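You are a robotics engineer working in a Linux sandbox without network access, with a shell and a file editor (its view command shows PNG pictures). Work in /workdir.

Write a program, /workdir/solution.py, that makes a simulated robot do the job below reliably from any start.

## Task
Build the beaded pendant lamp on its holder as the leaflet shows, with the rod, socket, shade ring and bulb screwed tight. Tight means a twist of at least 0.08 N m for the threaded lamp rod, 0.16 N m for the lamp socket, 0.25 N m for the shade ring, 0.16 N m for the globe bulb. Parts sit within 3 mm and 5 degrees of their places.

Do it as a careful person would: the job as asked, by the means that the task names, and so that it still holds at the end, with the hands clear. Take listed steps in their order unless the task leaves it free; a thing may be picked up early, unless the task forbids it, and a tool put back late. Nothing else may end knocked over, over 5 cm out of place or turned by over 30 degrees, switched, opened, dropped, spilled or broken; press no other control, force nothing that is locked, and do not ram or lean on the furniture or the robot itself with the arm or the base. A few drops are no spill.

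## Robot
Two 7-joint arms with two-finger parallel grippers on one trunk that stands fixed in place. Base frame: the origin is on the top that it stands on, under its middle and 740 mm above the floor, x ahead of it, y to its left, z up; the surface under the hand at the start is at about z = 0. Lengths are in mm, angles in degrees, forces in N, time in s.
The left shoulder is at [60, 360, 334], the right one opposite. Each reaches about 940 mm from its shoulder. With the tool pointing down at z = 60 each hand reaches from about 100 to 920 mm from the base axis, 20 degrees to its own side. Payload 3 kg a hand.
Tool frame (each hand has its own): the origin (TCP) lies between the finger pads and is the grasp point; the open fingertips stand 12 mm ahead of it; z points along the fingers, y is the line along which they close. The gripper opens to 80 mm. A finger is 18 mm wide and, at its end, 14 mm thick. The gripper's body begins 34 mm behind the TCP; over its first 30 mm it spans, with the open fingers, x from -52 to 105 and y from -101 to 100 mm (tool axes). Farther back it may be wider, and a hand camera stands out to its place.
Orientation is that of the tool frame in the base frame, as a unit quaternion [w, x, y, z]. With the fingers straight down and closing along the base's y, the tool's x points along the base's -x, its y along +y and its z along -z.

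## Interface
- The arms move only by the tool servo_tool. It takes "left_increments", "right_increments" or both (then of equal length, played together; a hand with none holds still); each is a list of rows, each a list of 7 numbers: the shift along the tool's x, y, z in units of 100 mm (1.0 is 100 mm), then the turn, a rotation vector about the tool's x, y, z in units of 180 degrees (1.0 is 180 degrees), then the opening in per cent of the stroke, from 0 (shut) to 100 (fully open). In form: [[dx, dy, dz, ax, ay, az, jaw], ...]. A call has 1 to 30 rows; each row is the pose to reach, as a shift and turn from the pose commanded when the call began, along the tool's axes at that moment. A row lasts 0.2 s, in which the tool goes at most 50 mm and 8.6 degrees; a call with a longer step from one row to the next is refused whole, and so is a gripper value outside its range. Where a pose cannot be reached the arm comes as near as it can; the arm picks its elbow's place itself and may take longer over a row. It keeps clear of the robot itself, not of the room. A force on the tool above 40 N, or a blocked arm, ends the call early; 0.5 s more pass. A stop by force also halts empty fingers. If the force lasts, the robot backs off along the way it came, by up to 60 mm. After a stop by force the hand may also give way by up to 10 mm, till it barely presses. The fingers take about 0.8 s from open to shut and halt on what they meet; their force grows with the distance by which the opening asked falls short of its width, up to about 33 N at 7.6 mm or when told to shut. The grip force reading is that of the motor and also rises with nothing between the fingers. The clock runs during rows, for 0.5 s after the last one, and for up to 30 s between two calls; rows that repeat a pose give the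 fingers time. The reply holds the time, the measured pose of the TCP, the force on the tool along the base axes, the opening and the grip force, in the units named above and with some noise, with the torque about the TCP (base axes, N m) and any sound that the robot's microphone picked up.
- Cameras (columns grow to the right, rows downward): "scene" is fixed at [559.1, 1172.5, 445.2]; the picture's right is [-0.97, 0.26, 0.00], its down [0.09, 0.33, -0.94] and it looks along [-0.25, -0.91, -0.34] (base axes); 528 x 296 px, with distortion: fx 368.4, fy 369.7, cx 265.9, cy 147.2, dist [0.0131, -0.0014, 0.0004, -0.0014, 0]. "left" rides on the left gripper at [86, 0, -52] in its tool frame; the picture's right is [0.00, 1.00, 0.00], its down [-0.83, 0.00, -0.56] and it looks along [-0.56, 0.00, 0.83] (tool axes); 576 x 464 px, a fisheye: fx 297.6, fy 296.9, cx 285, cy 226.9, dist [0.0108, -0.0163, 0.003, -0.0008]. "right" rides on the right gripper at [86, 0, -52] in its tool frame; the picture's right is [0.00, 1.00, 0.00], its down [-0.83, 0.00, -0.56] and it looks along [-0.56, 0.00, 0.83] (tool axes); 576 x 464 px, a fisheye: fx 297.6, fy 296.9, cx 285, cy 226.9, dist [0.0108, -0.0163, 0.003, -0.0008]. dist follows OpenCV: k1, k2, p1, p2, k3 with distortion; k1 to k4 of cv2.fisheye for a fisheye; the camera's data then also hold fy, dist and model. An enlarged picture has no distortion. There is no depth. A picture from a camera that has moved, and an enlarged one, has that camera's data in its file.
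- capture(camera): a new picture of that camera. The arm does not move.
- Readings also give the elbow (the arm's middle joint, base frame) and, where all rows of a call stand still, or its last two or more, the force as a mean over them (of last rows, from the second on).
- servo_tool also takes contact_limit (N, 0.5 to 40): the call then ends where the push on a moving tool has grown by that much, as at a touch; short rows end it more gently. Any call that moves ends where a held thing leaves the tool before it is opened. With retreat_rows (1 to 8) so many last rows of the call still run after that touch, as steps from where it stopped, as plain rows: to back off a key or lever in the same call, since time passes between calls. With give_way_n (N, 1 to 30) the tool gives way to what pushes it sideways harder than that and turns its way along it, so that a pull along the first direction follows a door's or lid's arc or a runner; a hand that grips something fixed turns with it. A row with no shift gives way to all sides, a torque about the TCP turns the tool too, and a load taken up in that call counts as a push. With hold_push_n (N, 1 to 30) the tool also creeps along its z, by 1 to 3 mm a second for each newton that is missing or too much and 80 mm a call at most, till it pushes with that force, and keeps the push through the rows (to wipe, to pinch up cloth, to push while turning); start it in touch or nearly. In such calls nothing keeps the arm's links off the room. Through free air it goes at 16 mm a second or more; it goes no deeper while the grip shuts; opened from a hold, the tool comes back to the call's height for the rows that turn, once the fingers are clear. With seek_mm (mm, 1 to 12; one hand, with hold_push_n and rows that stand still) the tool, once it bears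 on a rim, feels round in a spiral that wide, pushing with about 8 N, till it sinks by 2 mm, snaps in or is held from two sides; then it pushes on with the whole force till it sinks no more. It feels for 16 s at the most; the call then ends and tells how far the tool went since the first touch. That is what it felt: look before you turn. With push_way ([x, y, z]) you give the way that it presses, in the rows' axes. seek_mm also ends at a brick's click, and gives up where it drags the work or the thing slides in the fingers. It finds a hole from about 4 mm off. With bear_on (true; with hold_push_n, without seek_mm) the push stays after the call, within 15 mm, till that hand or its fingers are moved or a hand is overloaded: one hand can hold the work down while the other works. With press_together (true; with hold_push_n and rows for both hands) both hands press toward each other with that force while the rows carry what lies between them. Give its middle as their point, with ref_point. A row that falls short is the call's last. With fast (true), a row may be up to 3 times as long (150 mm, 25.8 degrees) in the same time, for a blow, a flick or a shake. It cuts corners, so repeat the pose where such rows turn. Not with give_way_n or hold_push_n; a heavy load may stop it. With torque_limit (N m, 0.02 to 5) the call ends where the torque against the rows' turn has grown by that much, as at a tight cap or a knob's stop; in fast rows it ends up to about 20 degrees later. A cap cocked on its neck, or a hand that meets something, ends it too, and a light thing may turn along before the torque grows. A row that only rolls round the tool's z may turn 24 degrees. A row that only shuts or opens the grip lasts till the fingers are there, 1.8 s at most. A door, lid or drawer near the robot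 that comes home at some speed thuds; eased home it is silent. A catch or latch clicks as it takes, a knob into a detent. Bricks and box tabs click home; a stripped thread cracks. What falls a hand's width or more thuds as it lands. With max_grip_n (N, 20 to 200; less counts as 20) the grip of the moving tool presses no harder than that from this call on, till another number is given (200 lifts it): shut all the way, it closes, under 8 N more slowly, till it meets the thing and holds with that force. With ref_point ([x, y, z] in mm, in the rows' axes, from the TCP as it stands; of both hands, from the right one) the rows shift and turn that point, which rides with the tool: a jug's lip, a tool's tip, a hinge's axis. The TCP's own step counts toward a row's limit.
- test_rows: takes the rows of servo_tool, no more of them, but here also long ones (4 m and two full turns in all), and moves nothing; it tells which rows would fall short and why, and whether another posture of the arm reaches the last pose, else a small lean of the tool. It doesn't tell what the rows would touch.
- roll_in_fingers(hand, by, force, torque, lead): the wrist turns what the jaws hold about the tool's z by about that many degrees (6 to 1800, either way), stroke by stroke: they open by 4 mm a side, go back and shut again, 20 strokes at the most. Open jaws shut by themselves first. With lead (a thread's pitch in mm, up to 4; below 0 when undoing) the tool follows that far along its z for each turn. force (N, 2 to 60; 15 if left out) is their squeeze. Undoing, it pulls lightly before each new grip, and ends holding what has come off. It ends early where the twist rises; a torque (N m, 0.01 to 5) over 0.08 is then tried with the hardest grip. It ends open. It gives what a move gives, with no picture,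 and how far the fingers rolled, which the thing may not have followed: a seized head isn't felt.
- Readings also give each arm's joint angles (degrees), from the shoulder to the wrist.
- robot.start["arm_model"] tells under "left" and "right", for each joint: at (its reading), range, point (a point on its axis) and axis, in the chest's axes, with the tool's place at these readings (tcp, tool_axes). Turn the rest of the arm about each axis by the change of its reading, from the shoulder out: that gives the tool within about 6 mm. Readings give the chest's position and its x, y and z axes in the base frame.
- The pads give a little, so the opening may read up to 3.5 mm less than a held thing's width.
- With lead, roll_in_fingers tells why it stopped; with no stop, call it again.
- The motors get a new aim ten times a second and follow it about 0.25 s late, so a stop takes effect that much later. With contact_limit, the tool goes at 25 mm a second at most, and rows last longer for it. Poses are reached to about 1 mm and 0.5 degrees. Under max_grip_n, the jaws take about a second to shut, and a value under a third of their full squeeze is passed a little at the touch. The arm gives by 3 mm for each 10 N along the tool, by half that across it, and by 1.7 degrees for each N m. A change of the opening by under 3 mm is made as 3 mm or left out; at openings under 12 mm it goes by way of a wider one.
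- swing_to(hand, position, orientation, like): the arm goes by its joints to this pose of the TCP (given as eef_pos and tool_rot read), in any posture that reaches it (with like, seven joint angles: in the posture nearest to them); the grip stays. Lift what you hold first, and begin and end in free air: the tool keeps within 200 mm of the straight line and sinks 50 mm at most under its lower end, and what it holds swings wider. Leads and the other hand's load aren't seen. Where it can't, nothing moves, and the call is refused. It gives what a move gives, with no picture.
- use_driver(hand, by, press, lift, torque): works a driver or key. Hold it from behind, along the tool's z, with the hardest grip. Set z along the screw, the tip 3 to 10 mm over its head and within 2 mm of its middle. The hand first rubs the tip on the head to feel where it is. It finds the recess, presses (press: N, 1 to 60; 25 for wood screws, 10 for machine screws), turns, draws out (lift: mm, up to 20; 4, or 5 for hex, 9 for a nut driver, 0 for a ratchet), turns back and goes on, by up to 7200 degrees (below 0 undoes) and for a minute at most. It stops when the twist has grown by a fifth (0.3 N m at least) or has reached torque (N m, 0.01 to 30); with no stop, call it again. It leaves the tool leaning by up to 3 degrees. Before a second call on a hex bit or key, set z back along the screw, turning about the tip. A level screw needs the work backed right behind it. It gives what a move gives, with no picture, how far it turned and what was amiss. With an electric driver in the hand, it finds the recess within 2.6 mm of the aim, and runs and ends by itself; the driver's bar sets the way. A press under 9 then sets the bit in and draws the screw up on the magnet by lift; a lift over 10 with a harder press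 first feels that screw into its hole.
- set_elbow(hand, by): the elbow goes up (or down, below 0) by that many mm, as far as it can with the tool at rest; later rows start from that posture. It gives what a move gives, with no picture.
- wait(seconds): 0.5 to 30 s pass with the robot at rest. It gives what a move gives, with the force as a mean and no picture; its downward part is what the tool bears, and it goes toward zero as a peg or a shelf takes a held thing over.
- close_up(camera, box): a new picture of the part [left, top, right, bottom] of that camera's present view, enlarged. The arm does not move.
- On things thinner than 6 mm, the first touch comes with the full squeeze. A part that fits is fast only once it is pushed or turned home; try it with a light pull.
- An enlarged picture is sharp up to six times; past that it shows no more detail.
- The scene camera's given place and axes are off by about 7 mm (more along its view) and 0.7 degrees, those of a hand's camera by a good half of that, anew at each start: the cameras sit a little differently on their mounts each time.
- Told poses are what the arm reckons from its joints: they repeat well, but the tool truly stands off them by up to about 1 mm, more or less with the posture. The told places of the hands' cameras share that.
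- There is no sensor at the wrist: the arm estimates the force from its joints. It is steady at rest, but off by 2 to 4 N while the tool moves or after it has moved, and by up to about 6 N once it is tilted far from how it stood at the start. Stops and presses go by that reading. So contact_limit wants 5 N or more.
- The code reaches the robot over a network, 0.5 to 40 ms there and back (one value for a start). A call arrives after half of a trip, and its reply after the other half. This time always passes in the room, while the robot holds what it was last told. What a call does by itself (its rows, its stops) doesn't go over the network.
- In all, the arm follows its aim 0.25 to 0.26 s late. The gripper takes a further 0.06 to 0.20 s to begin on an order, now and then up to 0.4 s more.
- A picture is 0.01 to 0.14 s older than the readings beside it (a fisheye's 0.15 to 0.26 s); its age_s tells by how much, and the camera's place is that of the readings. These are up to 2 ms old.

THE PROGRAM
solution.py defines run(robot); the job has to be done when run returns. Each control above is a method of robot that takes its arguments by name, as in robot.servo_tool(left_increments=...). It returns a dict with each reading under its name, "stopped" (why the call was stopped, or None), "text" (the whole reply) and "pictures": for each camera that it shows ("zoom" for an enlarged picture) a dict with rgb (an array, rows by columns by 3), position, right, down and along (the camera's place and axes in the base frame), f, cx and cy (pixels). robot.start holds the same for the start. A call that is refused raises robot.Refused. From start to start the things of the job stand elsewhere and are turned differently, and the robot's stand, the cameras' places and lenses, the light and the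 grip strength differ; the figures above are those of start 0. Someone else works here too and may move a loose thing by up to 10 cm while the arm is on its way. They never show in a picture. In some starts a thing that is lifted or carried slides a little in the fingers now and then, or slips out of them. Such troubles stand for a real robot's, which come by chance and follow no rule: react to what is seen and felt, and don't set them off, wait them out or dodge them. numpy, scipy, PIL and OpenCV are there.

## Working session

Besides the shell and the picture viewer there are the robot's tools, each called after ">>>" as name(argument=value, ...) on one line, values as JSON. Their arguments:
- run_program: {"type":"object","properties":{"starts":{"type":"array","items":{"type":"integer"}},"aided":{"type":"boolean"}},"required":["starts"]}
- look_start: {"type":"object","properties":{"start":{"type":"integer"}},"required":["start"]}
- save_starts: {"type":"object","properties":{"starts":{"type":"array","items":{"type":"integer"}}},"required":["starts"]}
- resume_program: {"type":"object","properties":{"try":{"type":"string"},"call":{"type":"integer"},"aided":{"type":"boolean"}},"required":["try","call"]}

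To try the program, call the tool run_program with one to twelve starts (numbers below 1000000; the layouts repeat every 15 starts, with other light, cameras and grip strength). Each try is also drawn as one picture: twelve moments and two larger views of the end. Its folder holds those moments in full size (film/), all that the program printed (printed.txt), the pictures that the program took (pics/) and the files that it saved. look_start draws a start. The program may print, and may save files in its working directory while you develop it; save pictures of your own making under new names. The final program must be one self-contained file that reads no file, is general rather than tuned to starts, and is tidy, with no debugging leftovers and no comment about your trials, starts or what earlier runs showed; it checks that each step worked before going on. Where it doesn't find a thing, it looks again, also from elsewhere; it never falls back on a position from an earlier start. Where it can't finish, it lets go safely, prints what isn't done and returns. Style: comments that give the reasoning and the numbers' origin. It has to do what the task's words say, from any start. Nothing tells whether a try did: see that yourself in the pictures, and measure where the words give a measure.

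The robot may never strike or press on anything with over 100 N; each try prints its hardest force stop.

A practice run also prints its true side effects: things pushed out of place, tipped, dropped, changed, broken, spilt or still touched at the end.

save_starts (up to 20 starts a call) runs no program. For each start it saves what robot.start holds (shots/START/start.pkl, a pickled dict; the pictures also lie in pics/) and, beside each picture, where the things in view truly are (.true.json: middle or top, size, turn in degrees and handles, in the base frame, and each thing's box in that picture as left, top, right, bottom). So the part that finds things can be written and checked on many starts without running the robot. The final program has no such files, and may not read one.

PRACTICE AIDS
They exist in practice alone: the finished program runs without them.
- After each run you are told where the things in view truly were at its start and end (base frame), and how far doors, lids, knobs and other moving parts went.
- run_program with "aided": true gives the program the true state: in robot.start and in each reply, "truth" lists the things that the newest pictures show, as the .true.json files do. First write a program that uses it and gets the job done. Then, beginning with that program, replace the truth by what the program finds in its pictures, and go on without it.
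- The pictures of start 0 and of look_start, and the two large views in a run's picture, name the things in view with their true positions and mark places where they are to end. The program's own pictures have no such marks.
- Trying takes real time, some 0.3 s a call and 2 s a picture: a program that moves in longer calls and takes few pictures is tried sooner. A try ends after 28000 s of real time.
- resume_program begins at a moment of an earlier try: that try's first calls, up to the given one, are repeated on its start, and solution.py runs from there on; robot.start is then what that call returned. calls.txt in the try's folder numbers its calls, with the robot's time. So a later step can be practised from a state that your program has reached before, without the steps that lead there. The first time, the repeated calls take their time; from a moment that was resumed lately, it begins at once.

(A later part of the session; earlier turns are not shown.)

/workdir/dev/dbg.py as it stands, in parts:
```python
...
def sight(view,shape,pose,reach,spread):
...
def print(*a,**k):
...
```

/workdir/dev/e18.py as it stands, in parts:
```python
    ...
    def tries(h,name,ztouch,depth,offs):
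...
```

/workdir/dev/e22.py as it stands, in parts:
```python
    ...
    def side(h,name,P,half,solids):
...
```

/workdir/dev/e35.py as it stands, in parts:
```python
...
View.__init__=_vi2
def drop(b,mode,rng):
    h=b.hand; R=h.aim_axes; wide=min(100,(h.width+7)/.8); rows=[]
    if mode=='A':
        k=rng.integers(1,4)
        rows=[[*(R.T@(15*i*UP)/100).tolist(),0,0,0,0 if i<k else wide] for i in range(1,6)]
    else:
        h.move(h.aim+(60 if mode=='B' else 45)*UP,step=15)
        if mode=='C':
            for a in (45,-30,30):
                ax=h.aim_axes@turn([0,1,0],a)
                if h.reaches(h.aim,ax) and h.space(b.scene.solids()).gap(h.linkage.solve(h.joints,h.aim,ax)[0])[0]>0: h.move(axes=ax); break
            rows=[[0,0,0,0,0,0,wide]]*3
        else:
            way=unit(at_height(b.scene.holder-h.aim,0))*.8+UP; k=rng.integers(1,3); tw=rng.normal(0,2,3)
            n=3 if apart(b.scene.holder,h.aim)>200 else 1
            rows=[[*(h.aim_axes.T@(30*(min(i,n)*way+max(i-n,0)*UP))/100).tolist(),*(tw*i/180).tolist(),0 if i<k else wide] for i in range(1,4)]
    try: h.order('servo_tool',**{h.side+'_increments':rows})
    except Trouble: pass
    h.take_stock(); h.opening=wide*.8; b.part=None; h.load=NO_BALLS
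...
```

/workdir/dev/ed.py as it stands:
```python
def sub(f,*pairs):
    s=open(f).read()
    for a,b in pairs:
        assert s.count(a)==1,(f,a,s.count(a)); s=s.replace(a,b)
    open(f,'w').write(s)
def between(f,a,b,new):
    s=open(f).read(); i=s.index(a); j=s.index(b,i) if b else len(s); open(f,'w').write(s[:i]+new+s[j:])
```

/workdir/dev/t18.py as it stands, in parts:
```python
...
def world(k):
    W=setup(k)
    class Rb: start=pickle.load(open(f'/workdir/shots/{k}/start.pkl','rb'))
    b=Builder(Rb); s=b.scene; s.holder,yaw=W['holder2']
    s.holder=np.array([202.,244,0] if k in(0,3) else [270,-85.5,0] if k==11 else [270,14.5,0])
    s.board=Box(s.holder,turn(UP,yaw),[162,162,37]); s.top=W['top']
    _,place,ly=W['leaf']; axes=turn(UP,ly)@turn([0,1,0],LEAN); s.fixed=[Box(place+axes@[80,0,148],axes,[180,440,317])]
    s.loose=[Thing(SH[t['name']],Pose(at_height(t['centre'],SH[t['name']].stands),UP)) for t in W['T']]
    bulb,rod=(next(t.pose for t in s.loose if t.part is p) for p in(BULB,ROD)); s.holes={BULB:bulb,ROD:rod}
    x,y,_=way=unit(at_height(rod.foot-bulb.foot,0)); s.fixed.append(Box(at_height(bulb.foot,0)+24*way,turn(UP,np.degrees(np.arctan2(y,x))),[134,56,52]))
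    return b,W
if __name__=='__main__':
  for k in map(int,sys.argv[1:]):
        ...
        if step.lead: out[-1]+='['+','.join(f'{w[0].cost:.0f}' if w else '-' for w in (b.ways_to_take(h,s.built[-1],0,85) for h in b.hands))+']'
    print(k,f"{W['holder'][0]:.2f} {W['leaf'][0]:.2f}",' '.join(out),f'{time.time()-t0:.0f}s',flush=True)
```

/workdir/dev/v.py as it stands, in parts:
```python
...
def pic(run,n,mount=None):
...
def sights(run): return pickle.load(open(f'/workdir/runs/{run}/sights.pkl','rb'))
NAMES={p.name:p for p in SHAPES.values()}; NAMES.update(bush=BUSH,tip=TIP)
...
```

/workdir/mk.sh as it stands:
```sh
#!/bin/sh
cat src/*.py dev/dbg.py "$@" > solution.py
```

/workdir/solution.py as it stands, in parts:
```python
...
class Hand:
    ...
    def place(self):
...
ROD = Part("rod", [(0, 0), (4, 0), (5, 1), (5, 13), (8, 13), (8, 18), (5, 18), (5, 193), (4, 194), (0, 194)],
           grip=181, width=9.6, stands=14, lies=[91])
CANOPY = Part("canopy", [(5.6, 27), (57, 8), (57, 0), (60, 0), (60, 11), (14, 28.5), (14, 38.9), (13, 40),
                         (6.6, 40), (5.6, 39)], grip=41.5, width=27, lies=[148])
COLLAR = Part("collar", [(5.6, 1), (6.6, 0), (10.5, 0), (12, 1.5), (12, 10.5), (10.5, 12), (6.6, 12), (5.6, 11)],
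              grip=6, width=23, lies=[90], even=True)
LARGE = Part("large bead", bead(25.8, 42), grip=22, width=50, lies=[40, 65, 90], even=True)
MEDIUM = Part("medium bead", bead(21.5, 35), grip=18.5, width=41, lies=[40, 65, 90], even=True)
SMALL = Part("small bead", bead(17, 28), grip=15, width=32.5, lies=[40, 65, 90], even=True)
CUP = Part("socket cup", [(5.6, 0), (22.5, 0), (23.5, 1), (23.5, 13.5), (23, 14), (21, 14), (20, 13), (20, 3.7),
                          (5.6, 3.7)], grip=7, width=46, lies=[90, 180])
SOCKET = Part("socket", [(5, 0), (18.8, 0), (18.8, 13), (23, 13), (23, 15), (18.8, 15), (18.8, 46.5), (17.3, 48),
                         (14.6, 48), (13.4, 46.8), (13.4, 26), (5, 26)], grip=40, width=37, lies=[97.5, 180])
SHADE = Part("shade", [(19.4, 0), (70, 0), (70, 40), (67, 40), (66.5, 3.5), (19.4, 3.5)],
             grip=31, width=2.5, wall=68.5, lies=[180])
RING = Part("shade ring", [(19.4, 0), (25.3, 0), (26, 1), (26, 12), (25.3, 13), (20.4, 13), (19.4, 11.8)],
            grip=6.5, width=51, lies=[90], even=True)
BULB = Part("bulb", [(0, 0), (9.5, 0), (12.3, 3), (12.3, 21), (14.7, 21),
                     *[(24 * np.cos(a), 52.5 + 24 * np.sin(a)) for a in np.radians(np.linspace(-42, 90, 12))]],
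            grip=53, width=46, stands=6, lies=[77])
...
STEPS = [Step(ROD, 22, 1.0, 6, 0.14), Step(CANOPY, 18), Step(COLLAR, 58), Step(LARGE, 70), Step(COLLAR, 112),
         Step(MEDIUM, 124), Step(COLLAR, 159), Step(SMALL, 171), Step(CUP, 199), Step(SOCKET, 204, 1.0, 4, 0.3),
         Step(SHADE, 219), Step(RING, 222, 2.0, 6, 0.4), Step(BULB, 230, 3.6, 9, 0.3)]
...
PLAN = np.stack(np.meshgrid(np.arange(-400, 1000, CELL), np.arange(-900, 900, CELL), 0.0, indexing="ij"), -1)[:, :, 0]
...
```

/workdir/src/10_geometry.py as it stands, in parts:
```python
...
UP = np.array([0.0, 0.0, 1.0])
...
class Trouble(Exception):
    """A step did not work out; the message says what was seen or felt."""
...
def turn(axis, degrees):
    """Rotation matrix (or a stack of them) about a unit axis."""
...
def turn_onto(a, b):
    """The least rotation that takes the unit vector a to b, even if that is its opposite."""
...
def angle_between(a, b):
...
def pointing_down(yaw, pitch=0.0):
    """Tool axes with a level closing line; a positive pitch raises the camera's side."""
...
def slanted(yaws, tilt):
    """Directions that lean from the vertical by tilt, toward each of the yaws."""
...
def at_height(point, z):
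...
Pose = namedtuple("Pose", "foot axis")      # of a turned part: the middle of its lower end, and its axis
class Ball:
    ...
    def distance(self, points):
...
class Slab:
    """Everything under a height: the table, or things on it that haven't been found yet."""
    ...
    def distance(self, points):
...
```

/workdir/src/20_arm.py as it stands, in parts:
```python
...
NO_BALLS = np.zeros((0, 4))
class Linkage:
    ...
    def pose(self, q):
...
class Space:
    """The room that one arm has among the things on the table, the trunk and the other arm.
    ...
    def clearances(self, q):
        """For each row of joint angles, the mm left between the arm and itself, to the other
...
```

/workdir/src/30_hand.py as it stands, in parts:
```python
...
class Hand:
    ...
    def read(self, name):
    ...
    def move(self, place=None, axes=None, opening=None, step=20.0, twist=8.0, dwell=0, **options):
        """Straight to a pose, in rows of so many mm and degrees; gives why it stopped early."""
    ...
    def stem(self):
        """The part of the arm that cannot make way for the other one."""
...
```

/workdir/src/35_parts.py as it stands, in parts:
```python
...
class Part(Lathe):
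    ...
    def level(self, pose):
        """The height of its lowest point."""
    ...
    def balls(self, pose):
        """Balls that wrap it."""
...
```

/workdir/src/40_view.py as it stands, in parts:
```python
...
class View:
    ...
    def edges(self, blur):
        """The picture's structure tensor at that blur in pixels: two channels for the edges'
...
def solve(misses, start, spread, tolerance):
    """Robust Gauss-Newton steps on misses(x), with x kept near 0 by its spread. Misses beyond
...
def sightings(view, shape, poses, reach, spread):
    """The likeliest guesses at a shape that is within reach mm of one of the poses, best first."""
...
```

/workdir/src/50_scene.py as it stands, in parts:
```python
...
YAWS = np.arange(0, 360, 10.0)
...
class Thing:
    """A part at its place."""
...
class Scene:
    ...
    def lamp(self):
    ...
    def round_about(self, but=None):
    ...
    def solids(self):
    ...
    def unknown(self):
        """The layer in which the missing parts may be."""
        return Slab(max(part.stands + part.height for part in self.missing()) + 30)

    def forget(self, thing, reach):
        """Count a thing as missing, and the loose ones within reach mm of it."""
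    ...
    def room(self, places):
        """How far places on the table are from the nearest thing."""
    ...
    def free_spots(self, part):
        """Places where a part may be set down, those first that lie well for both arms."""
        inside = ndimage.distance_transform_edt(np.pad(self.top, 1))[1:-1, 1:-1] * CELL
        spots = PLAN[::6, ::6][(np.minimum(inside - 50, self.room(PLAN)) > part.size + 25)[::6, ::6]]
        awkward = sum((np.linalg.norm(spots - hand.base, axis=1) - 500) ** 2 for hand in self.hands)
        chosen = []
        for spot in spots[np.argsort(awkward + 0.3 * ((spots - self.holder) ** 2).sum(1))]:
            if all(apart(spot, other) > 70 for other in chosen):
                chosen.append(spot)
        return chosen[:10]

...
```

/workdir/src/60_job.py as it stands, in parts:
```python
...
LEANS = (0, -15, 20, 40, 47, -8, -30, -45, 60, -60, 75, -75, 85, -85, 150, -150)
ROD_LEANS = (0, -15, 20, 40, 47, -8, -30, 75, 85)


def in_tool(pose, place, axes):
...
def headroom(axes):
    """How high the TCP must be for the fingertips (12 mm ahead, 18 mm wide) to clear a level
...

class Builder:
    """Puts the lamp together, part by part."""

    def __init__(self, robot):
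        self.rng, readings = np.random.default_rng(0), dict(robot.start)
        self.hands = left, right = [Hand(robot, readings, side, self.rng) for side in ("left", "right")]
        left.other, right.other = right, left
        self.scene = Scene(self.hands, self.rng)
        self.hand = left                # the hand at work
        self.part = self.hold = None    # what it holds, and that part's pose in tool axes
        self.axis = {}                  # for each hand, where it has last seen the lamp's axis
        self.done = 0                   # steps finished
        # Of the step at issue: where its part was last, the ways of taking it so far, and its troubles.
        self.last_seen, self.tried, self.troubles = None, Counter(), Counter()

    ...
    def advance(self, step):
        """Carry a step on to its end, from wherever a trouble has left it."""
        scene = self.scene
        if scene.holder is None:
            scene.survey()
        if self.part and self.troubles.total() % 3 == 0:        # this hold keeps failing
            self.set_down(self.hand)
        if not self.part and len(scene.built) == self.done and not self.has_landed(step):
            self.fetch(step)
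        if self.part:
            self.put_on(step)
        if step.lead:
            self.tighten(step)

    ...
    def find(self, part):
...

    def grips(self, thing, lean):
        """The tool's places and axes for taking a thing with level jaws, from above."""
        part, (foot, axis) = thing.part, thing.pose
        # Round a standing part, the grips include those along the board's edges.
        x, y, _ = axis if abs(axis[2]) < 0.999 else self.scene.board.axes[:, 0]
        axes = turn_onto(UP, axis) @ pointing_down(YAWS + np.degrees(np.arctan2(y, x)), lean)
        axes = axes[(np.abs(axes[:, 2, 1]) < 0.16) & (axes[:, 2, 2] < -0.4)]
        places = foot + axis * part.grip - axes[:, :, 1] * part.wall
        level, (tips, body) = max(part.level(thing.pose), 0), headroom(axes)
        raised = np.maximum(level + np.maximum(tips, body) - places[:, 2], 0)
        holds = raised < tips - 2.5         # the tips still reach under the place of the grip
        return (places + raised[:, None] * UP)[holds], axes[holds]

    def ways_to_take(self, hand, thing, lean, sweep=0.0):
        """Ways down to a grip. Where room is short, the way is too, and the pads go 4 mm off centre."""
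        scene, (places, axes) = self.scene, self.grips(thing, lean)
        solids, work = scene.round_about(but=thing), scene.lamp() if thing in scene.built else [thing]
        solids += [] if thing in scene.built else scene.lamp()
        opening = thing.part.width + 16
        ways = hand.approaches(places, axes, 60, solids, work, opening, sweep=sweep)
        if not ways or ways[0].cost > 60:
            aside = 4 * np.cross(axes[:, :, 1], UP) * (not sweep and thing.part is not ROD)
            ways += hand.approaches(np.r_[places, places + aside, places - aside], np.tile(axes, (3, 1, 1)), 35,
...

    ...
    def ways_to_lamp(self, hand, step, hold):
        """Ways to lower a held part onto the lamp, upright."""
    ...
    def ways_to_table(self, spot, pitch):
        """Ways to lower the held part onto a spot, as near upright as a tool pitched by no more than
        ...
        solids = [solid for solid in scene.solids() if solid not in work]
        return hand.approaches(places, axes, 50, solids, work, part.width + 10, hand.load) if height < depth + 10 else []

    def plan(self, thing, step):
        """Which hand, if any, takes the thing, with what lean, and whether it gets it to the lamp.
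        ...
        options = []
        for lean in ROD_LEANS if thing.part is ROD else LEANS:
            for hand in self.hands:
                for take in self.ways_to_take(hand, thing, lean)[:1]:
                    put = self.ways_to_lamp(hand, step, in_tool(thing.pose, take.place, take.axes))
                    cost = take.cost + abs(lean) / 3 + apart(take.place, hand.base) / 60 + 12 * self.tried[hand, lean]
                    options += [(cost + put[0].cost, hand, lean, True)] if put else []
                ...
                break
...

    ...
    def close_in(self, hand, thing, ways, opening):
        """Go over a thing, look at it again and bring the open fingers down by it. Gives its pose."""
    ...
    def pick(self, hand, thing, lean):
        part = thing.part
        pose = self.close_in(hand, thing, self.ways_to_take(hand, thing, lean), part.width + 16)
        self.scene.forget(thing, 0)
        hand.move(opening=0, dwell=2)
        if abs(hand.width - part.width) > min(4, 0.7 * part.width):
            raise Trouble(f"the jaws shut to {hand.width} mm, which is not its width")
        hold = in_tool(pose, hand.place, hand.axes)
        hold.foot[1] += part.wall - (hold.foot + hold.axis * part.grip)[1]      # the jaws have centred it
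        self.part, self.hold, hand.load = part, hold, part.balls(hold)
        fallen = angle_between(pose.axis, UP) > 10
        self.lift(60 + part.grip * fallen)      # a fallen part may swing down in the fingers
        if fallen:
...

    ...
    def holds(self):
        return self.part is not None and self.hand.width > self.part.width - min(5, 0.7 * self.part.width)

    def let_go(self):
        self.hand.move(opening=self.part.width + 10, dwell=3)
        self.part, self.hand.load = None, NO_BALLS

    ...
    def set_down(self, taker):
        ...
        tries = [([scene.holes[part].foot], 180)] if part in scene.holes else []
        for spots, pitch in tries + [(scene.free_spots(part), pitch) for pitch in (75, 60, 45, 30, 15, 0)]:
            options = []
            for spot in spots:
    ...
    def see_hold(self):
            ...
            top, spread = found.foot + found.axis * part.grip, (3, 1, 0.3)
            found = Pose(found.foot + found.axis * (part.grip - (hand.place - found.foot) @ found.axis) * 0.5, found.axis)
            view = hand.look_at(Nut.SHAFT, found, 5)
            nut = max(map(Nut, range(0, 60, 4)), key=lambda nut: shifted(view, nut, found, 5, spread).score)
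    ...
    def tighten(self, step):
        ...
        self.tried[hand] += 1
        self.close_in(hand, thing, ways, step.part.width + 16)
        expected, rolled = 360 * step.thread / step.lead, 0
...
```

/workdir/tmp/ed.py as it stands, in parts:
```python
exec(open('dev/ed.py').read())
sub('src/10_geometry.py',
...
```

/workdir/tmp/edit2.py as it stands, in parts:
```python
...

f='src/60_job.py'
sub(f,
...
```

```bash
cd /workdir && sed -i 's/for part in self.missing()) + 30)/for part in self.missing()) + 10)/' src/50_scene.py && sed -i 's/s.fixed.append(Box(at_height(bulb.foot,0)+24\*way,turn(UP,np.degrees(np.arctan2(y,x))),\[134,56,52\]))/s.block=Box(at_height(bulb.foot,0)+24*way,turn(UP,np.degrees(np.arctan2(y,x))),[134,56,52]); s.fixed.append(s.block)/' dev/t18.py && cat > dev/t29.py <<'EOF'
# swing search on logged in-hand pictures
exec(open('dev/v.py').read())
for run in sys.argv[1:]:
    seen=set(); out=[]
    for s in sights(run):
        if s['who']!='see_hold' or s['call'] in seen or s['name']=='nut': continue
        seen.add(s['call']); v=pic(run,s['call']); part=NAMES[s['name']]; pose=Pose(*s['guess'])
        y=v.told_axes[:,0]; tcp=pose.foot+pose.axis*part.grip-y*part.wall
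        best=sight(v,part,pose,6,(3,3,2))
        swings=turn(y,np.arange(-90,90,min(10,400/part.grip)))
        sw=sightings(v,part,[Pose(tcp+r@(pose.foot-tcp),r@pose.axis) for r in swings],8,(3,3,5))[0]
        a=angle_between(sw.pose.axis,best.pose.axis); sw_=sw.merit>best.merit+0.15*abs(best.merit)+5
        out.append(f"{part.name[:4]} {best.score:.2f}"+(f"({best.merit:.0f}>{sw.merit:.0f},{a:.0f}deg)" if a>3 or sw_ else '')+('SWITCH' if sw_ else ''))
    print(run,' '.join(out),flush=True)
EOF
(python dev/t29.py 038_start22 038_start17 038_start19 & python dev/t29.py 038_start20 038_start23 038_start36; wait)
```

```text
038_start22 rod 0.65 cano 0.60 coll 0.72 larg 0.88 coll 0.69 medi 0.39(4>44,64deg)SWITCH medi 0.48(8>33,59deg)SWITCH medi 0.47(7>50,59deg)SWITCH medi 0.44(6>60,61deg)SWITCH medi 0.44(5>59,53deg)SWITCH medi 0.34(-2>20,44deg)SWITCH
038_start20 rod 0.60 cano 0.68 coll 0.80 larg 0.67 coll 0.75 medi 0.60 coll 0.78 smal 0.79 sock 0.68 sock 0.77 shad 0.56 shad 0.65 bulb 0.70
038_start17 rod 0.59 cano 0.68 coll 0.81 larg 0.72 coll 0.81 medi 0.67 coll 0.75 smal 0.71 sock 0.67 sock 0.72 shad 0.55 shad 0.68 bulb 0.68(47>26,29deg)
038_start23 rod 0.70 cano 0.68 coll 0.80 larg 0.87 coll 0.77 medi 0.77(36>44,4deg) coll 0.78 smal 0.71 sock 0.67 sock 0.77 shad 0.62 shad 0.77 bulb 0.70
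038_start36 rod 0.66 cano 0.64 coll 0.76 larg 0.80 coll 0.81 medi 0.58 coll 0.79 smal 0.69 sock 0.61
038_start19 rod 0.66 cano 0.68 coll 0.81 larg 0.70 coll 0.80 medi 0.59 coll 0.78 smal 0.80 sock 0.52 sock 0.78 shad 0.55 shad 0.76 bulb 0.69
```

```bash
cd /workdir && cat > dev/t30.py <<'EOF'
# offline planning for fallen parts
exec(open('dev/t18.py').read().split("if __name__")[0])
for k in map(int,sys.argv[1:]):
    b,W=world(k); s=b.scene; out=[]; rng=np.random.default_rng(k); t0=time.time()
    for step in STEPS:
        part=step.part; th0=b.find(part); s.forget(th0,0)
        for tilt in {ROD:[91,99],COLLAR:[90],LARGE:[45,80],MEDIUM:[90],SMALL:[60],CUP:[180],SOCKET:[100,180],BULB:[76]}.get(part,[]):
            while True:
                p=at_height(th0.middle+rng.normal(0,50,3),0); a=slanted(rng.uniform(0,360),tilt); pose=Pose(p-a*part.height/2,a); pose=Pose(pose.foot-part.level(pose)*UP,a)
                bl=part.balls(pose)
                if min((x.distance(bl[:,:3])-bl[:,3]*.8).min() for x in s.solids()+s.robot)>0: break
            th=Thing(part,pose); s.loose.append(th); h,lean,direct=b.plan(th,step); txt=''
            while not h and b.hands[0].leeway<8:
                for x in b.hands: x.leeway+=2.5
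                h,lean,direct=b.plan(th,step); txt+='+'
            if h and not direct:
                w=b.ways_to_take(h,th,lean)[0]; b.hand,b.part,b.hold=h,part,in_tool(pose,w.place,w.axes); h.load=part.balls(b.hold); s.forget(th,0)
                txt+='!'+str(next((p for p in (75,60,45,30,15,0) for spot in s.free_spots(part)[:3] if b.ways_to_table(spot,p)),None)); h.load=NO_BALLS; b.part=None
            out.append(f"{part.name[:4]}{tilt}:{h.side[0] if h else 'NONE'+str(p[:2])}{lean}{txt}"); s.forget(th,0)
            for x in b.hands: x.leeway=0
        s.built.append(Thing(step.part,Pose(s.holder+step.seat*UP,UP))); b.done+=1
    print(k,' '.join(out),f'{time.time()-t0:.0f}s',flush=True)
EOF
export OMP_NUM_THREADS=1; (python dev/t30.py 1 7 0 & python dev/t30.py 10 12 6; wait)
```

```text
10 rod91:NONE[ 334. -288.]0++++ rod99:NONE[ 340. -210.]0++++ coll90:r-75 larg45:l0 larg80:NONE[134. 239.]0++++ coll90:r-60 medi90:l-60 coll90:r75 smal60:l-15 sock180:l-150!30 sock100:NONE[ 158. -260.]0++++ sock180:r-150+!30 bulb76:r-45 366s
1 rod91:NONE[ 264. -408.]0++++ rod99:r85++ coll90:r-75 larg45:r0 larg80:l47 coll90:r-75 medi90:l-75 coll90:r-60 smal60:NONE[167. 340.]0++++ sock180:l-150!30 sock100:r-85+++ sock180:r-150+!30 bulb76:r-15+++ 425s
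Still running in the background as job /tmp/bash_jobs.1000/89068bb46374 (pid 8730).
```

```bash
cd /workdir && kill -- -$(cat /tmp/bash_jobs.1000/89068bb46374/pid); cat /tmp/bash_jobs.1000/89068bb46374/stdout | tail -n +3; cat > dev/t31.py <<'EOF'
exec(open('dev/t18.py').read().split("if __name__")[0])
def why(b,th,leans):
    s=b.scene; rng=np.random.default_rng(0)
    for lean in leans:
        P,A=b.grips(th,lean); line=f"  lean {lean} n{len(P)}"
        for h in b.hands if len(P) else ():
            idx=rng.integers(len(P),size=300); q,ok=h.linkage.solve(rng.uniform(h.linkage.low,h.linkage.high,(300,7)),P[idx],A[idx]); q=q[ok]
            if not len(q): line+=' unreach'; continue
            sol=s.round_about(but=th)+s.lamp(); sp=Space(h.linkage,sol,h.other.stem(),th.part.width+16,NO_BALLS,[th]); c=sp.clearances(q); i=c.min(1).argmax()
            line+=f" {h.side[0]}{c[i]}"
            if c[i,2:].min()<0:
                cs,r=h.linkage.balls(q[i],sp.extra); d=[((x.distance(cs[0])-r)[6:].min(),(x.distance(cs[0])-r)[6:].argmin()+6,getattr(getattr(x,'part',x),'name',type(x).__name__)) for x in sol+[th,Slab(0)]]
                line+=str([(int(a),int(j),n) for a,j,n in sorted(d)[:2]])
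        if len(P): print(line)
for k in map(int,sys.argv[1:]):
    b,W=world(k); s=b.scene; out=[]; rng=np.random.default_rng(k); t0=time.time()
    for step in STEPS:
        part=step.part; th0=b.find(part); s.forget(th0,0)
        for tilt in {ROD:[91,99],COLLAR:[90],LARGE:[45,80],MEDIUM:[90],SMALL:[60],CUP:[180],SOCKET:[100,180],BULB:[76]}.get(part,[]):
            while True:
                p=at_height(th0.middle+rng.normal(0,50,3),0); a=slanted(rng.uniform(0,360),tilt); pose=Pose(p-a*part.height/2,a); pose=Pose(pose.foot-part.level(pose)*UP,a)
                bl=part.balls(pose)
                if min((x.distance(bl[:,:3])-bl[:,3]*.8).min() for x in s.solids()+s.robot)>0: break
            if (k,part,tilt) in ((10,ROD,91),(10,ROD,99),(1,ROD,91),(10,LARGE,80),(10,SOCKET,100),(1,SMALL,60),(1,SOCKET,100),(1,BULB,76)):
                th=Thing(part,pose); print(k,part.name,tilt,pose.foot,np.round(a,1).tolist(),'room',s.room(th.middle*[1,1,0]).round()); why(b,th,ROD_LEANS if part is ROD else (0,-45,40,-75,75))
        s.built.append(Thing(step.part,Pose(s.holder+step.seat*UP,UP))); b.done+=1
EOF
python dev/t31.py 10 1
```

```text
10 rod 91 [ 306. -195.    8.] [0.3, -1.0, -0.0] room 38.0
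  lean 40 n1 unreach r[ 63. 356. -38. -21.][(-39, 39, 'Slab'), (-21, 60, 'bulb')]
  lean 47 n1 unreach r[ 70. 518. -26. -24.][(-26, 39, 'Slab'), (-23, 60, 'bulb')]
  lean 75 n1 unreach r[ 22. 544. -36. -21.][(-33, 51, 'bulb'), (-14, 58, 'Box')]
  lean 85 n1 unreach r[ 63. 509. -33. -17.][(-30, 51, 'bulb'), (-14, 58, 'Box')]
10 rod 99 [ 247. -188.   35.] [1.0, -0.2, -0.2] room 55.0
  lean 40 n1 unreach r[ 55. 544. -52. -12.][(-52, 39, 'Slab'), (-19, 52, 'shade')]
  lean 47 n1 unreach r[ 54. 547. -40. -12.][(-41, 39, 'Slab'), (-13, 52, 'shade')]
  lean 75 n1 l[ 56. 244.   2. -12.][(-11, 58, 'shade'), (1, 57, 'Slab')] r[ 54. 250.   2. -11.][(-11, 58, 'shade'), (0, 62, 'Slab')]
  lean 85 n1 l[ 70. 166.   5. -12.][(-11, 58, 'shade'), (0, 62, 'Slab')] r[ 67. 469.   5. -12.][(-11, 58, 'shade'), (0, 57, 'Slab')]
10 large bead 80 [125. 220.  22.] [0.4, 0.9, 0.2] room 64.0
  lean -45 n1 l[-80. 440.   9.  25.] r[-80. -69.   9.  25.]
  lean 40 n1 l[-82. 474.  -9.  24.][(-10, 38, 'Slab'), (4, 58, 'large bead')] r[-82. -72.  -9.  24.][(-10, 38, 'Slab'), (4, 58, 'large bead')]
  lean -75 n1 l[-50. 393.   8.  25.] r[-50. -36.   8.  25.]
  lean 75 n1 l[-50. 437.   8.  25.] r[-50. -36.   8.  25.]
10 socket 100 [ 145. -241.   27.] [0.6, -0.8, -0.2] room 66.0
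  lean -45 n1 unreach r[-60. 507.   3.  47.]
  lean 40 n1 unreach r[-60. 512. -49.  41.][(-50, 39, 'Slab'), (4, 58, 'socket')]
  lean -75 n1 l[-71. -53. -11.  56.][(-1, 22, 'socket cup'), (4, 56, 'Slab')] r[-70. 464.  13.  56.]
  lean 75 n1 l[-70. -53. -11.  56.][(-1, 22, 'socket cup'), (4, 63, 'socket')] r[-71. 498.  11.  56.]
1 rod 91 [ 281. -504.    8.] [-0.2, 1.0, -0.0] room 56.0
  lean 40 n1 l[ -5.   0. -38.  -9.][(-39, 39, 'Slab'), (-8, 62, 'shade ring')] r[ -6. 389. -38.  -9.][(-39, 39, 'Slab'), (-9, 62, 'shade ring')]
  lean 47 n1 l[ -7.  -0. -26.  -9.][(-26, 39, 'Slab'), (-9, 62, 'shade ring')] r[ -7. 281. -26.  -9.][(-26, 39, 'Slab'), (-9, 62, 'shade ring')]
  lean 75 n1 l[-14.  -3.  18. -11.][(-11, 62, 'shade ring'), (0, 57, 'Slab')] r[-14. 414.  18. -11.][(-11, 62, 'shade ring'), (0, 62, 'Slab')]
  lean 85 n1 l[-15.  -4.  32. -12.][(-11, 62, 'shade ring'), (0, 57, 'Slab')] r[-15. 489.  32. -12.][(-11, 62, 'shade ring'), (0, 62, 'Slab')]
1 small bead 60 [166. 328.  10.] [0.1, 0.9, 0.5] room 33.0
  lean 0 n3 l[-70. 506. -50. 224.][(-50, 38, 'Slab'), (4, 58, 'small bead')] unreach
  lean -45 n3 l[-90. 515.  16. 229.] r[-90. -77.  -9. 229.][(-1, 56, 'Slab'), (0, 21, 'rod')]
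  lean 40 n3 l[-91. 537.  16. 229.] r[-91. -78.  16. 229.]
  lean -75 n3 l[-79. 448.  16. 226.] r[-79. -66.  -7. 226.][(-1, 57, 'Slab'), (4, 58, 'small bead')]
  lean 75 n3 l[-79. 454.  16. 226.] r[-79. -66. -39. 226.][(-28, 24, 'rod'), (-1, 61, 'Slab')]
1 socket 100 [359. -81.  27.] [0.1, -1.0, -0.2] room 39.0
  lean -45 n1 l[ 61. 128. -20.  -7.][(-18, 43, 'shade'), (2, 41, 'Slab')] r[ 60. 263. -21.  -7.][(-18, 43, 'shade'), (2, 43, 'Slab')]
  lean 40 n1 l[ 66. 114. -49.  -8.][(-49, 39, 'Slab'), (-15, 52, 'shade')] r[ 68. 454. -49.  -8.][(-50, 39, 'Slab'), (-16, 52, 'shade')]
  lean -75 n1 l[ 61. 181. -16.  -9.][(-13, 43, 'shade'), (4, 61, 'Slab')] r[ 57. 405. -16.  -9.][(-13, 43, 'shade'), (4, 61, 'Slab')]
  lean 75 n1 l[ 63. 164. -14.  -9.][(-11, 38, 'shade'), (4, 57, 'Slab')] r[ 69. 429. -14.  -9.][(-11, 38, 'shade'), (4, 57, 'Slab')]
1 bulb 76 [ 368. -456.   11.] [1.0, 0.2, 0.2] room 35.0
  lean -45 n1 unreach r[ 60. 566.  10. -13.][(-13, 61, 'Box'), (4, 63, 'bulb')]
  lean 40 n1 unreach r[ 69. 565.  -4. -13.][(-12, 57, 'Box'), (-4, 38, 'Slab')]
  lean -75 n1 unreach r[ 60. 549.   9. -13.][(-13, 61, 'Box'), (4, 63, 'bulb')]
  lean 75 n1 unreach r[ 39. 511.   9. -14.][(-13, 57, 'Box'), (4, 58, 'bulb')]
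```

```bash
cd /workdir && for r in runs/037_* runs/038_*; do grep -m1 -A2 'sight see_hold rod' $r/log.txt | sed 's/  */ /g; s/(.*//' | tr '\n' '|' | cut -c1-260; echo; done
```

```text
[143 147s] sight see_hold rod pic 143 0.70 [202.9 243.8 58.8] d [-0.1 0.8 -1. ] tilt 0.8 |[146 148s] sight see_hold nut pic 146 0.85 [202.4 243.3 58.8] d [-0.6 -0.4 0.6] tilt 0.9 |[146 148s] hold [ 0.5 -0.6 182.1] [-0.017, -0.002, -1.0] w 9.8|

[138 135s] sight see_hold rod pic 138 0.71 [202.1 244. 58.5] d [ 0.3 1.6 -1.4] tilt 0.6 |[141 136s] sight see_hold nut pic 141 0.89 [201.8 243.1 58.8] d [-0.3 -0.8 0.7] tilt 0.7 |[141 136s] hold [ 0.5 -0.4 181.5] [-0.017, -0.003, -1.0] w 9.9|

[118 114s] sight see_hold rod pic 118 0.70 [270.8 14.2 57.4] d [ 0.4 -1.1 -2.2] tilt 1.1 |[121 115s] sight see_hold nut pic 121 0.90 [271.3 14.3 56.7] d [0.5 0.1 0.6] tilt 1.1 |[121 115s] hold [ -0.7 0.3 184.4] [-0.021, -0.006, -1.0] w 9.4|

[119 112s] sight see_hold rod pic 119 0.65 [268.1 12.3 58.7] d [-1. -1. -1.3] tilt 0.4 |[122 113s] sight see_hold nut pic 122 0.87 [268.2 13.4 58.6] d [0.1 1.1 0.6] tilt 0.6 |[122 113s] hold [ 0.9 -0.8 182.3] [-0.019, -0.004, -1.0] w 9.7|

[124 117s] sight see_hold rod pic 124 0.59 [267. 15.1 57.9] d [-1.4 -1.3 -2.1] tilt 1.2 |[127 118s] sight see_hold nut pic 127 0.88 [267.7 15.3 57.6] d [0.7 0.2 1. ] tilt 1.3 |[127 118s] hold [ -0.3 0.1 183.9] [-0.021, -0.001, -1.0] w 9.5|

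[124 117s] sight see_hold rod pic 124 0.66 [270.2 13.2 58.8] d [ 0.6 -1.4 -0.9] tilt 0.3 |[127 118s] sight see_hold nut pic 127 0.87 [270.6 14. 58.9] d [0.3 0.8 0.7] tilt 0.5 |[127 118s] hold [ -0.6 -0.8 182. ] [-0.011, 0.0, -1.0] w 9.4|

[130 118s] sight see_hold rod pic 130 0.60 [269.3 11.8 57.2] d [-1.1 -2.9 -2.6] tilt 1.1 |[133 119s] sight see_hold nut pic 133 0.88 [269.5 13. 56.3] d [0.2 1.2 0.6] tilt 1.1 |[133 119s] hold [ -0.8 -0.5 185. ] [-0.02, -0.001, -1.0] w 9.6|

[129 113s] sight see_hold rod pic 129 0.65 [267.4 12.6 58.9] d [-1.7 -1.7 -0.9] tilt 0.9 |[132 114s] sight see_hold nut pic 132 0.84 [267.8 13.4 58.8] d [0.4 0.8 0.5] tilt 0.9 |[132 114s] hold [ -0.8 -0.7 182.6] [-0.011, 0.001, -1.0] w 9.5|

[133 116s] sight see_hold rod pic 133 0.70 [271.6 15. 58.3] d [ 0.3 0. -1.4] tilt 1.6 |[136 118s] sight see_hold nut pic 136 0.88 [271.9 15.4 58.6] d [0.3 0.4 1. ] tilt 1.7 |[136 118s] hold [ 1.9 0.5 182.3] [-0.037, -0.001, -0.999] w 9.6|

[121 113s] sight see_hold rod pic 121 0.66 [269.5 11.5 58.6] d [-0.2 -1.5 -1.4] tilt 0.4 |[124 114s] sight see_hold nut pic 124 0.85 [269.7 12.1 58.6] d [0.2 0.7 0.4] tilt 0.5 |[124 114s] hold [ -0.2 -0.6 181.7] [-0.014, -0.002, -1.0] w 9.6|
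```

```bash
cd /workdir && cat > tmp/edit3.py <<'EOF'
exec(open('dev/ed.py').read())
f='src/60_job.py'
sub(f,
("""            found = Pose(found.foot + found.axis * (part.grip - (hand.place - found.foot) @ found.axis) * 0.5, found.axis)
""",""),
("""ROD_LEANS = (0, -15, 20, 40, 47, -8, -30, 75, 85)
""","""ROD_LEANS = (0, -15, 20, 40, 47, -8, -30, 75, 85)
ANYHOW = 100    # in place of a lean: any grip that serves to carry a fallen part into the open
"""),
("""        self.axis = {} ""","""        self.gripped = self.lean = 0    # what the jaws read on taking it, and the lean they took it with
        self.axis = {} """),
("        if self.part and self.troubles.total() % 3 == 0:        # this hold keeps failing",
 "        if self.part and (self.lean == ANYHOW or self.troubles.total() % 3 == 0):       # this hold won't do"),
("        for lean in ROD_LEANS if thing.part is ROD else LEANS:\n","        for lean in (*(ROD_LEANS if thing.part is ROD else LEANS), ANYHOW):\n"),
("""                    put = self.ways_to_lamp(hand, step, in_tool(thing.pose, take.place, take.axes))
""","""                    put = lean != ANYHOW and self.ways_to_lamp(hand, step, in_tool(thing.pose, take.place, take.axes))
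"""),
("        opening = thing.part.width + 16\n","        opening = gape(thing.part, lean)\n"),
("""        pose = self.close_in(hand, thing, self.ways_to_take(hand, thing, lean), part.width + 16)
        self.scene.forget(thing, 0)
        hand.move(opening=0, dwell=2)
        if abs(hand.width - part.width) > min(4, 0.7 * part.width):
            raise Trouble(f"the jaws shut to {hand.width} mm, which is not its width")
""","""        pose = self.close_in(hand, thing, self.ways_to_take(hand, thing, lean), gape(part, lean))
        self.scene.forget(thing, 0)
        hand.move(opening=0, dwell=2)
        if abs(hand.width - part.width) > (0.65 * part.width if lean == ANYHOW else min(4, 0.7 * part.width)):
            raise Trouble("the jaws did not shut to its width")
        self.gripped, self.lean = hand.width, lean
"""),
("""        fallen = angle_between(pose.axis, UP) > 10
""","""        fallen = angle_between(pose.axis, UP) > 10 and lean != ANYHOW
"""),
("self.hand.width > self.part.width - min(5, 0.7 * self.part.width)","self.hand.width > self.gripped - min(5, 0.7 * self.gripped)"),
("self.hand.move(opening=self.part.width + 10, dwell=3)","self.hand.move(opening=self.gripped + 10, dwell=3)"),
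("places, axes, 50, solids, work, part.width + 10, hand.load)","places, axes, 50, solids, work, self.gripped + 10, hand.load)"),
("""        for spots, pitch in tries + [(scene.free_spots(part), pitch) for pitch in (75, 60, 45, 30, 15, 0)]:
""","""        tries += [(scene.free_spots(part), pitch) for pitch in (75, 60, 45, 30, 15, 0)]
        for spots, pitch in tries[-1:] if self.lean == ANYHOW else tries:
"""),
("self.close_in(hand, thing, ways, step.part.width + 16)","self.close_in(hand, thing, ways, gape(step.part, 0))"),
('''class Builder:
''','''def gape(part, lean):
    """How wide the jaws open to take a part."""
    return min(80, 2 * part.size + 12) if lean == ANYHOW and part not in (ROD, BULB) else part.width + 16


def grips(thing, lean, heading):
    """The tool's places and axes for taking a thing from above with level jaws. Those round a standing
    part count from the heading, so that some lie along the board's edges."""
    part, (foot, axis) = thing.part, thing.pose
    x, y, _ = axis if abs(axis[2]) < 0.999 else heading
    yaws, along = YAWS + np.degrees(np.arctan2(y, x)), [part.grip]
    if lean != ANYHOW:
        axes = turn_onto(UP, axis) @ pointing_down(yaws, lean)
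        axes = axes[(np.abs(axes[:, 2, 1]) < 0.16) & (axes[:, 2, 2] < -0.4)]
    else:       # the rod crosswise near its middle, the bulb by its globe, the others across any line
        axes = np.concatenate([pointing_down(yaws, pitch) for pitch in (0, 25, 45, -25)])
        axes = axes[(np.abs(axes[:, :, 1] @ axis) < {ROD: 0.1, BULB: 0.7}.get(part, 2)) & (axis[2] < 0.99)]
        along = {ROD: range(45, 150, 13), BULB: along}.get(part, [part.height / 2])
    places = np.concatenate([foot + axis * height - axes[:, :, 1] * part.wall for height in along])
    axes = np.tile(axes, (len(along), 1, 1))
    tips, body = headroom(axes)
    raised = np.maximum(max(part.level(thing.pose), 0) + np.maximum(tips, body) - places[:, 2], 0)
    holds = raised < tips - 2.5         # the tips still reach under the place of the grip
    return (places + raised[:, None] * UP)[holds], axes[holds]


class Builder:
'''),
("self.scene, self.grips(thing, lean)","self.scene, grips(thing, lean, self.scene.board.axes[:, 0])"))
between(f,"    def grips(self","    def ways_to_take","")
sub('dev/t30.py',("for p in (75,60,45,30,15,0) for spot","for p in (75,60,45,30,15,0)[5*(lean==ANYHOW):] for spot"),("h.load=part.balls(b.hold);","h.load=part.balls(b.hold); b.gripped=part.width;"),("part.name[:4]","part.name[-5:]"))
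EOF
python tmp/edit3.py && export OMP_NUM_THREADS=1 && (python dev/t30.py 1 & python dev/t30.py 10; wait)
```

```text
10 rod91:l100!None rod99:r100!None ollar90:r-75  bead45:l0  bead80:r100!0 ollar90:r-60  bead90:l-60 ollar90:r75  bead60:l-15 t cup180:l100!0 ocket100:l100!0 ocket180:r100!0 bulb76:r-45 144s
1 rod91:r100!None rod99:r100!None ollar90:r-75  bead45:r0  bead80:l47 ollar90:r-75  bead90:l-75 ollar90:r-60  bead60:NONE[167. 340.]0++++ t cup180:l100!0 ocket100:r100!0 ocket180:l100!0 bulb76:r100!0 270s
```

```bash
cd /workdir && cat > tmp/edit4.py <<'EOF'
exec(open('dev/ed.py').read())
sub('src/60_job.py',("ANYHOW = 100    #","ANYHOW = 200    #"))
sub('src/50_scene.py',("        spots = PLAN[::6, ::6][(np.minimum(inside - 50, self.room(PLAN)) > part.size + 25)[::6, ::6]]\n",
"        spots = PLAN[::6, ::6][((inside > part.size + 75) & (self.room(PLAN) > max(part.radius, part.size / 2) + 25))[::6, ::6]]\n"))
s=open('dev/e35.py').read(); d=s[s.index('def drop'):s.index('def run')]
open('dev/e36.py','w').write('\n'+d+'''
MODES={ROD:'B',COLLAR:'C',LARGE:'BC',MEDIUM:'BC',SMALL:'BC',CUP:'C',SOCKET:'B',BULB:'B',RING:'C',SHADE:'B',CANOPY:'B'}
_lift=Builder.lift; _dropped=set()
def _l(b,by):
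    import sys
    if sys._getframe(1).f_code.co_name=='pick' and b.done not in _dropped and b.part in MODES:
        _dropped.add(b.done); rng=np.random.default_rng(int(abs(b.hand.place[0]*100))); mode=rng.choice(list(MODES[b.part]))
        drop(b,mode,rng); b.last_seen=b.hand.place; raise Trouble('forced '+mode)
    _lift(b,by)
Builder.lift=_l
''')
EOF
python tmp/edit4.py && ./mk.sh dev/e36.py && python -m pyflakes solution.py 2>/dev/null | head; python -c "import ast;ast.parse(open('/workdir/solution.py').read())"
```

```text
(no output)
```

>>> run_program(starts=[1,10], aided=true)

```text
start 1: the program ran to its end; ended at 2732 s after 1300 calls; force stops 0; side effects: none; picture: runs/041_start1/film.png
truly, at the start (base frame, mm): pendant canopy middle [388.0, 480.0, 20.0], turned -80.0 degrees; brass collar middle [212.0, 157.0, 6.0], turned -63.0 degrees; large ribbed bead middle [356.0, 319.0, 21.0], turned -107.0 degrees; brass collar middle [220.0, 243.0, 6.0], turned -52.0 degrees; medium ribbed bead middle [211.0, 497.0, 18.0], turned -79.0 degrees; brass collar middle [296.0, 186.0, 6.0], turned -113.0 degrees; small ribbed bead middle [220.0, 385.0, 14.0], turned -76.0 degrees; socket cup middle [251.0, -178.0, 7.0], turned -102.0 degrees; drum shade middle [441.0, -190.0, 20.0], turned -90.0 degrees; threaded lamp rod middle [400.0, -314.0, 111.0], turned -90.0 degrees; lamp socket middle [325.0, -138.0, 24.0], turned -95.0 degrees; shade ring middle [290.0, -330.0, 7.0], turned -113.0 degrees; globe bulb middle [400.0, -372.0, 44.0], turned -90.0 degrees; leaflet middle [567.0, 124.0, 133.0], turned -89.0 degrees
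truly, at the end (base frame, mm): pendant canopy middle [270.0, 15.0, 38.0], turned -153.0 degrees; large ribbed bead middle [270.0, 15.0, 91.0], turned 158.0 degrees; medium ribbed bead middle [270.0, 15.0, 142.0], turned -111.0 degrees; brass collar middle [270.0, 15.0, 118.0], turned 175.0 degrees; drum shade middle [270.0, 15.0, 239.0], turned -14.0 degrees; lamp socket middle [270.0, 15.0, 228.0], turned -30.0 degrees; shade ring middle [270.0, 15.0, 229.0], turned 17.0 degrees; globe bulb middle [86.0, -248.0, 20.0], turned -80.0 degrees
rod: forced B
rod: the right arm finds no way to it
canopy: forced B
collar: forced C
large bead: forced B
collar: forced C
medium bead: forced C
collar: forced C
small bead: forced B
socket cup: forced C
socket: forced B
shade: forced B
shade ring: forced C
bulb: forced B
bulb: neither hand reaches it
bulb: neither hand reaches it
bulb: neither hand reaches it
bulb: neither hand reaches it
bulb: neither hand reaches it
Not done: bulb
clock 2732 calls 1280 real 2991 cpu 1327

start 10: the program ran to its end; ended at 2550 s after 1819 calls; force stops 0; side effects: none; picture: runs/041_start10/film.png
truly, at the start (base frame, mm): pendant canopy middle [416.0, 483.0, 20.0], turned -100.0 degrees; brass collar middle [382.0, 125.0, 6.0], turned -81.0 degrees; large ribbed bead middle [218.0, 329.0, 21.0], turned -92.0 degrees; brass collar middle [209.0, 250.0, 6.0], turned -121.0 degrees; medium ribbed bead middle [264.0, 463.0, 18.0], turned -80.0 degrees; brass collar middle [272.0, 208.0, 6.0], turned -86.0 degrees; small ribbed bead middle [378.0, 303.0, 14.0], turned -64.0 degrees; socket cup middle [207.0, -105.0, 7.0], turned -114.0 degrees; drum shade middle [471.0, -159.0, 20.0], turned -83.0 degrees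; threaded lamp rod middle [400.0, -314.0, 111.0], turned -90.0 degrees; lamp socket middle [264.0, -225.0, 24.0], turned -67.0 degrees; shade ring middle [274.0, -317.0, 7.0], turned -72.0 degrees; globe bulb middle [400.0, -372.0, 44.0], turned -90.0 degrees; leaflet middle [570.0, 149.0, 133.0], turned -89.0 degrees
truly, at the end (base frame, mm): 
rod: forced B
rod: neither hand reaches it
rod: neither hand reaches it
rod: neither hand reaches it
rod: it is no longer where it was
rod: it is no longer where it was
canopy: forced B
collar: forced C
large bead: forced C
collar: forced C
medium bead: forced C
collar: forced C
collar: the left arm finds no way to it
collar: the right arm finds no way to it
collar: the right arm finds no way to it
collar: the left arm finds no way to it
collar: the left arm finds no way to it
collar: the right arm finds no way to it
collar: the left arm finds no way to it
collar: the right arm finds no way to it
collar: the left arm finds no way to it
Not done: collar, small bead, socket cup, socket, shade, shade ring, bulb
clock 2550 calls 1269 real 2381 cpu 1037
```

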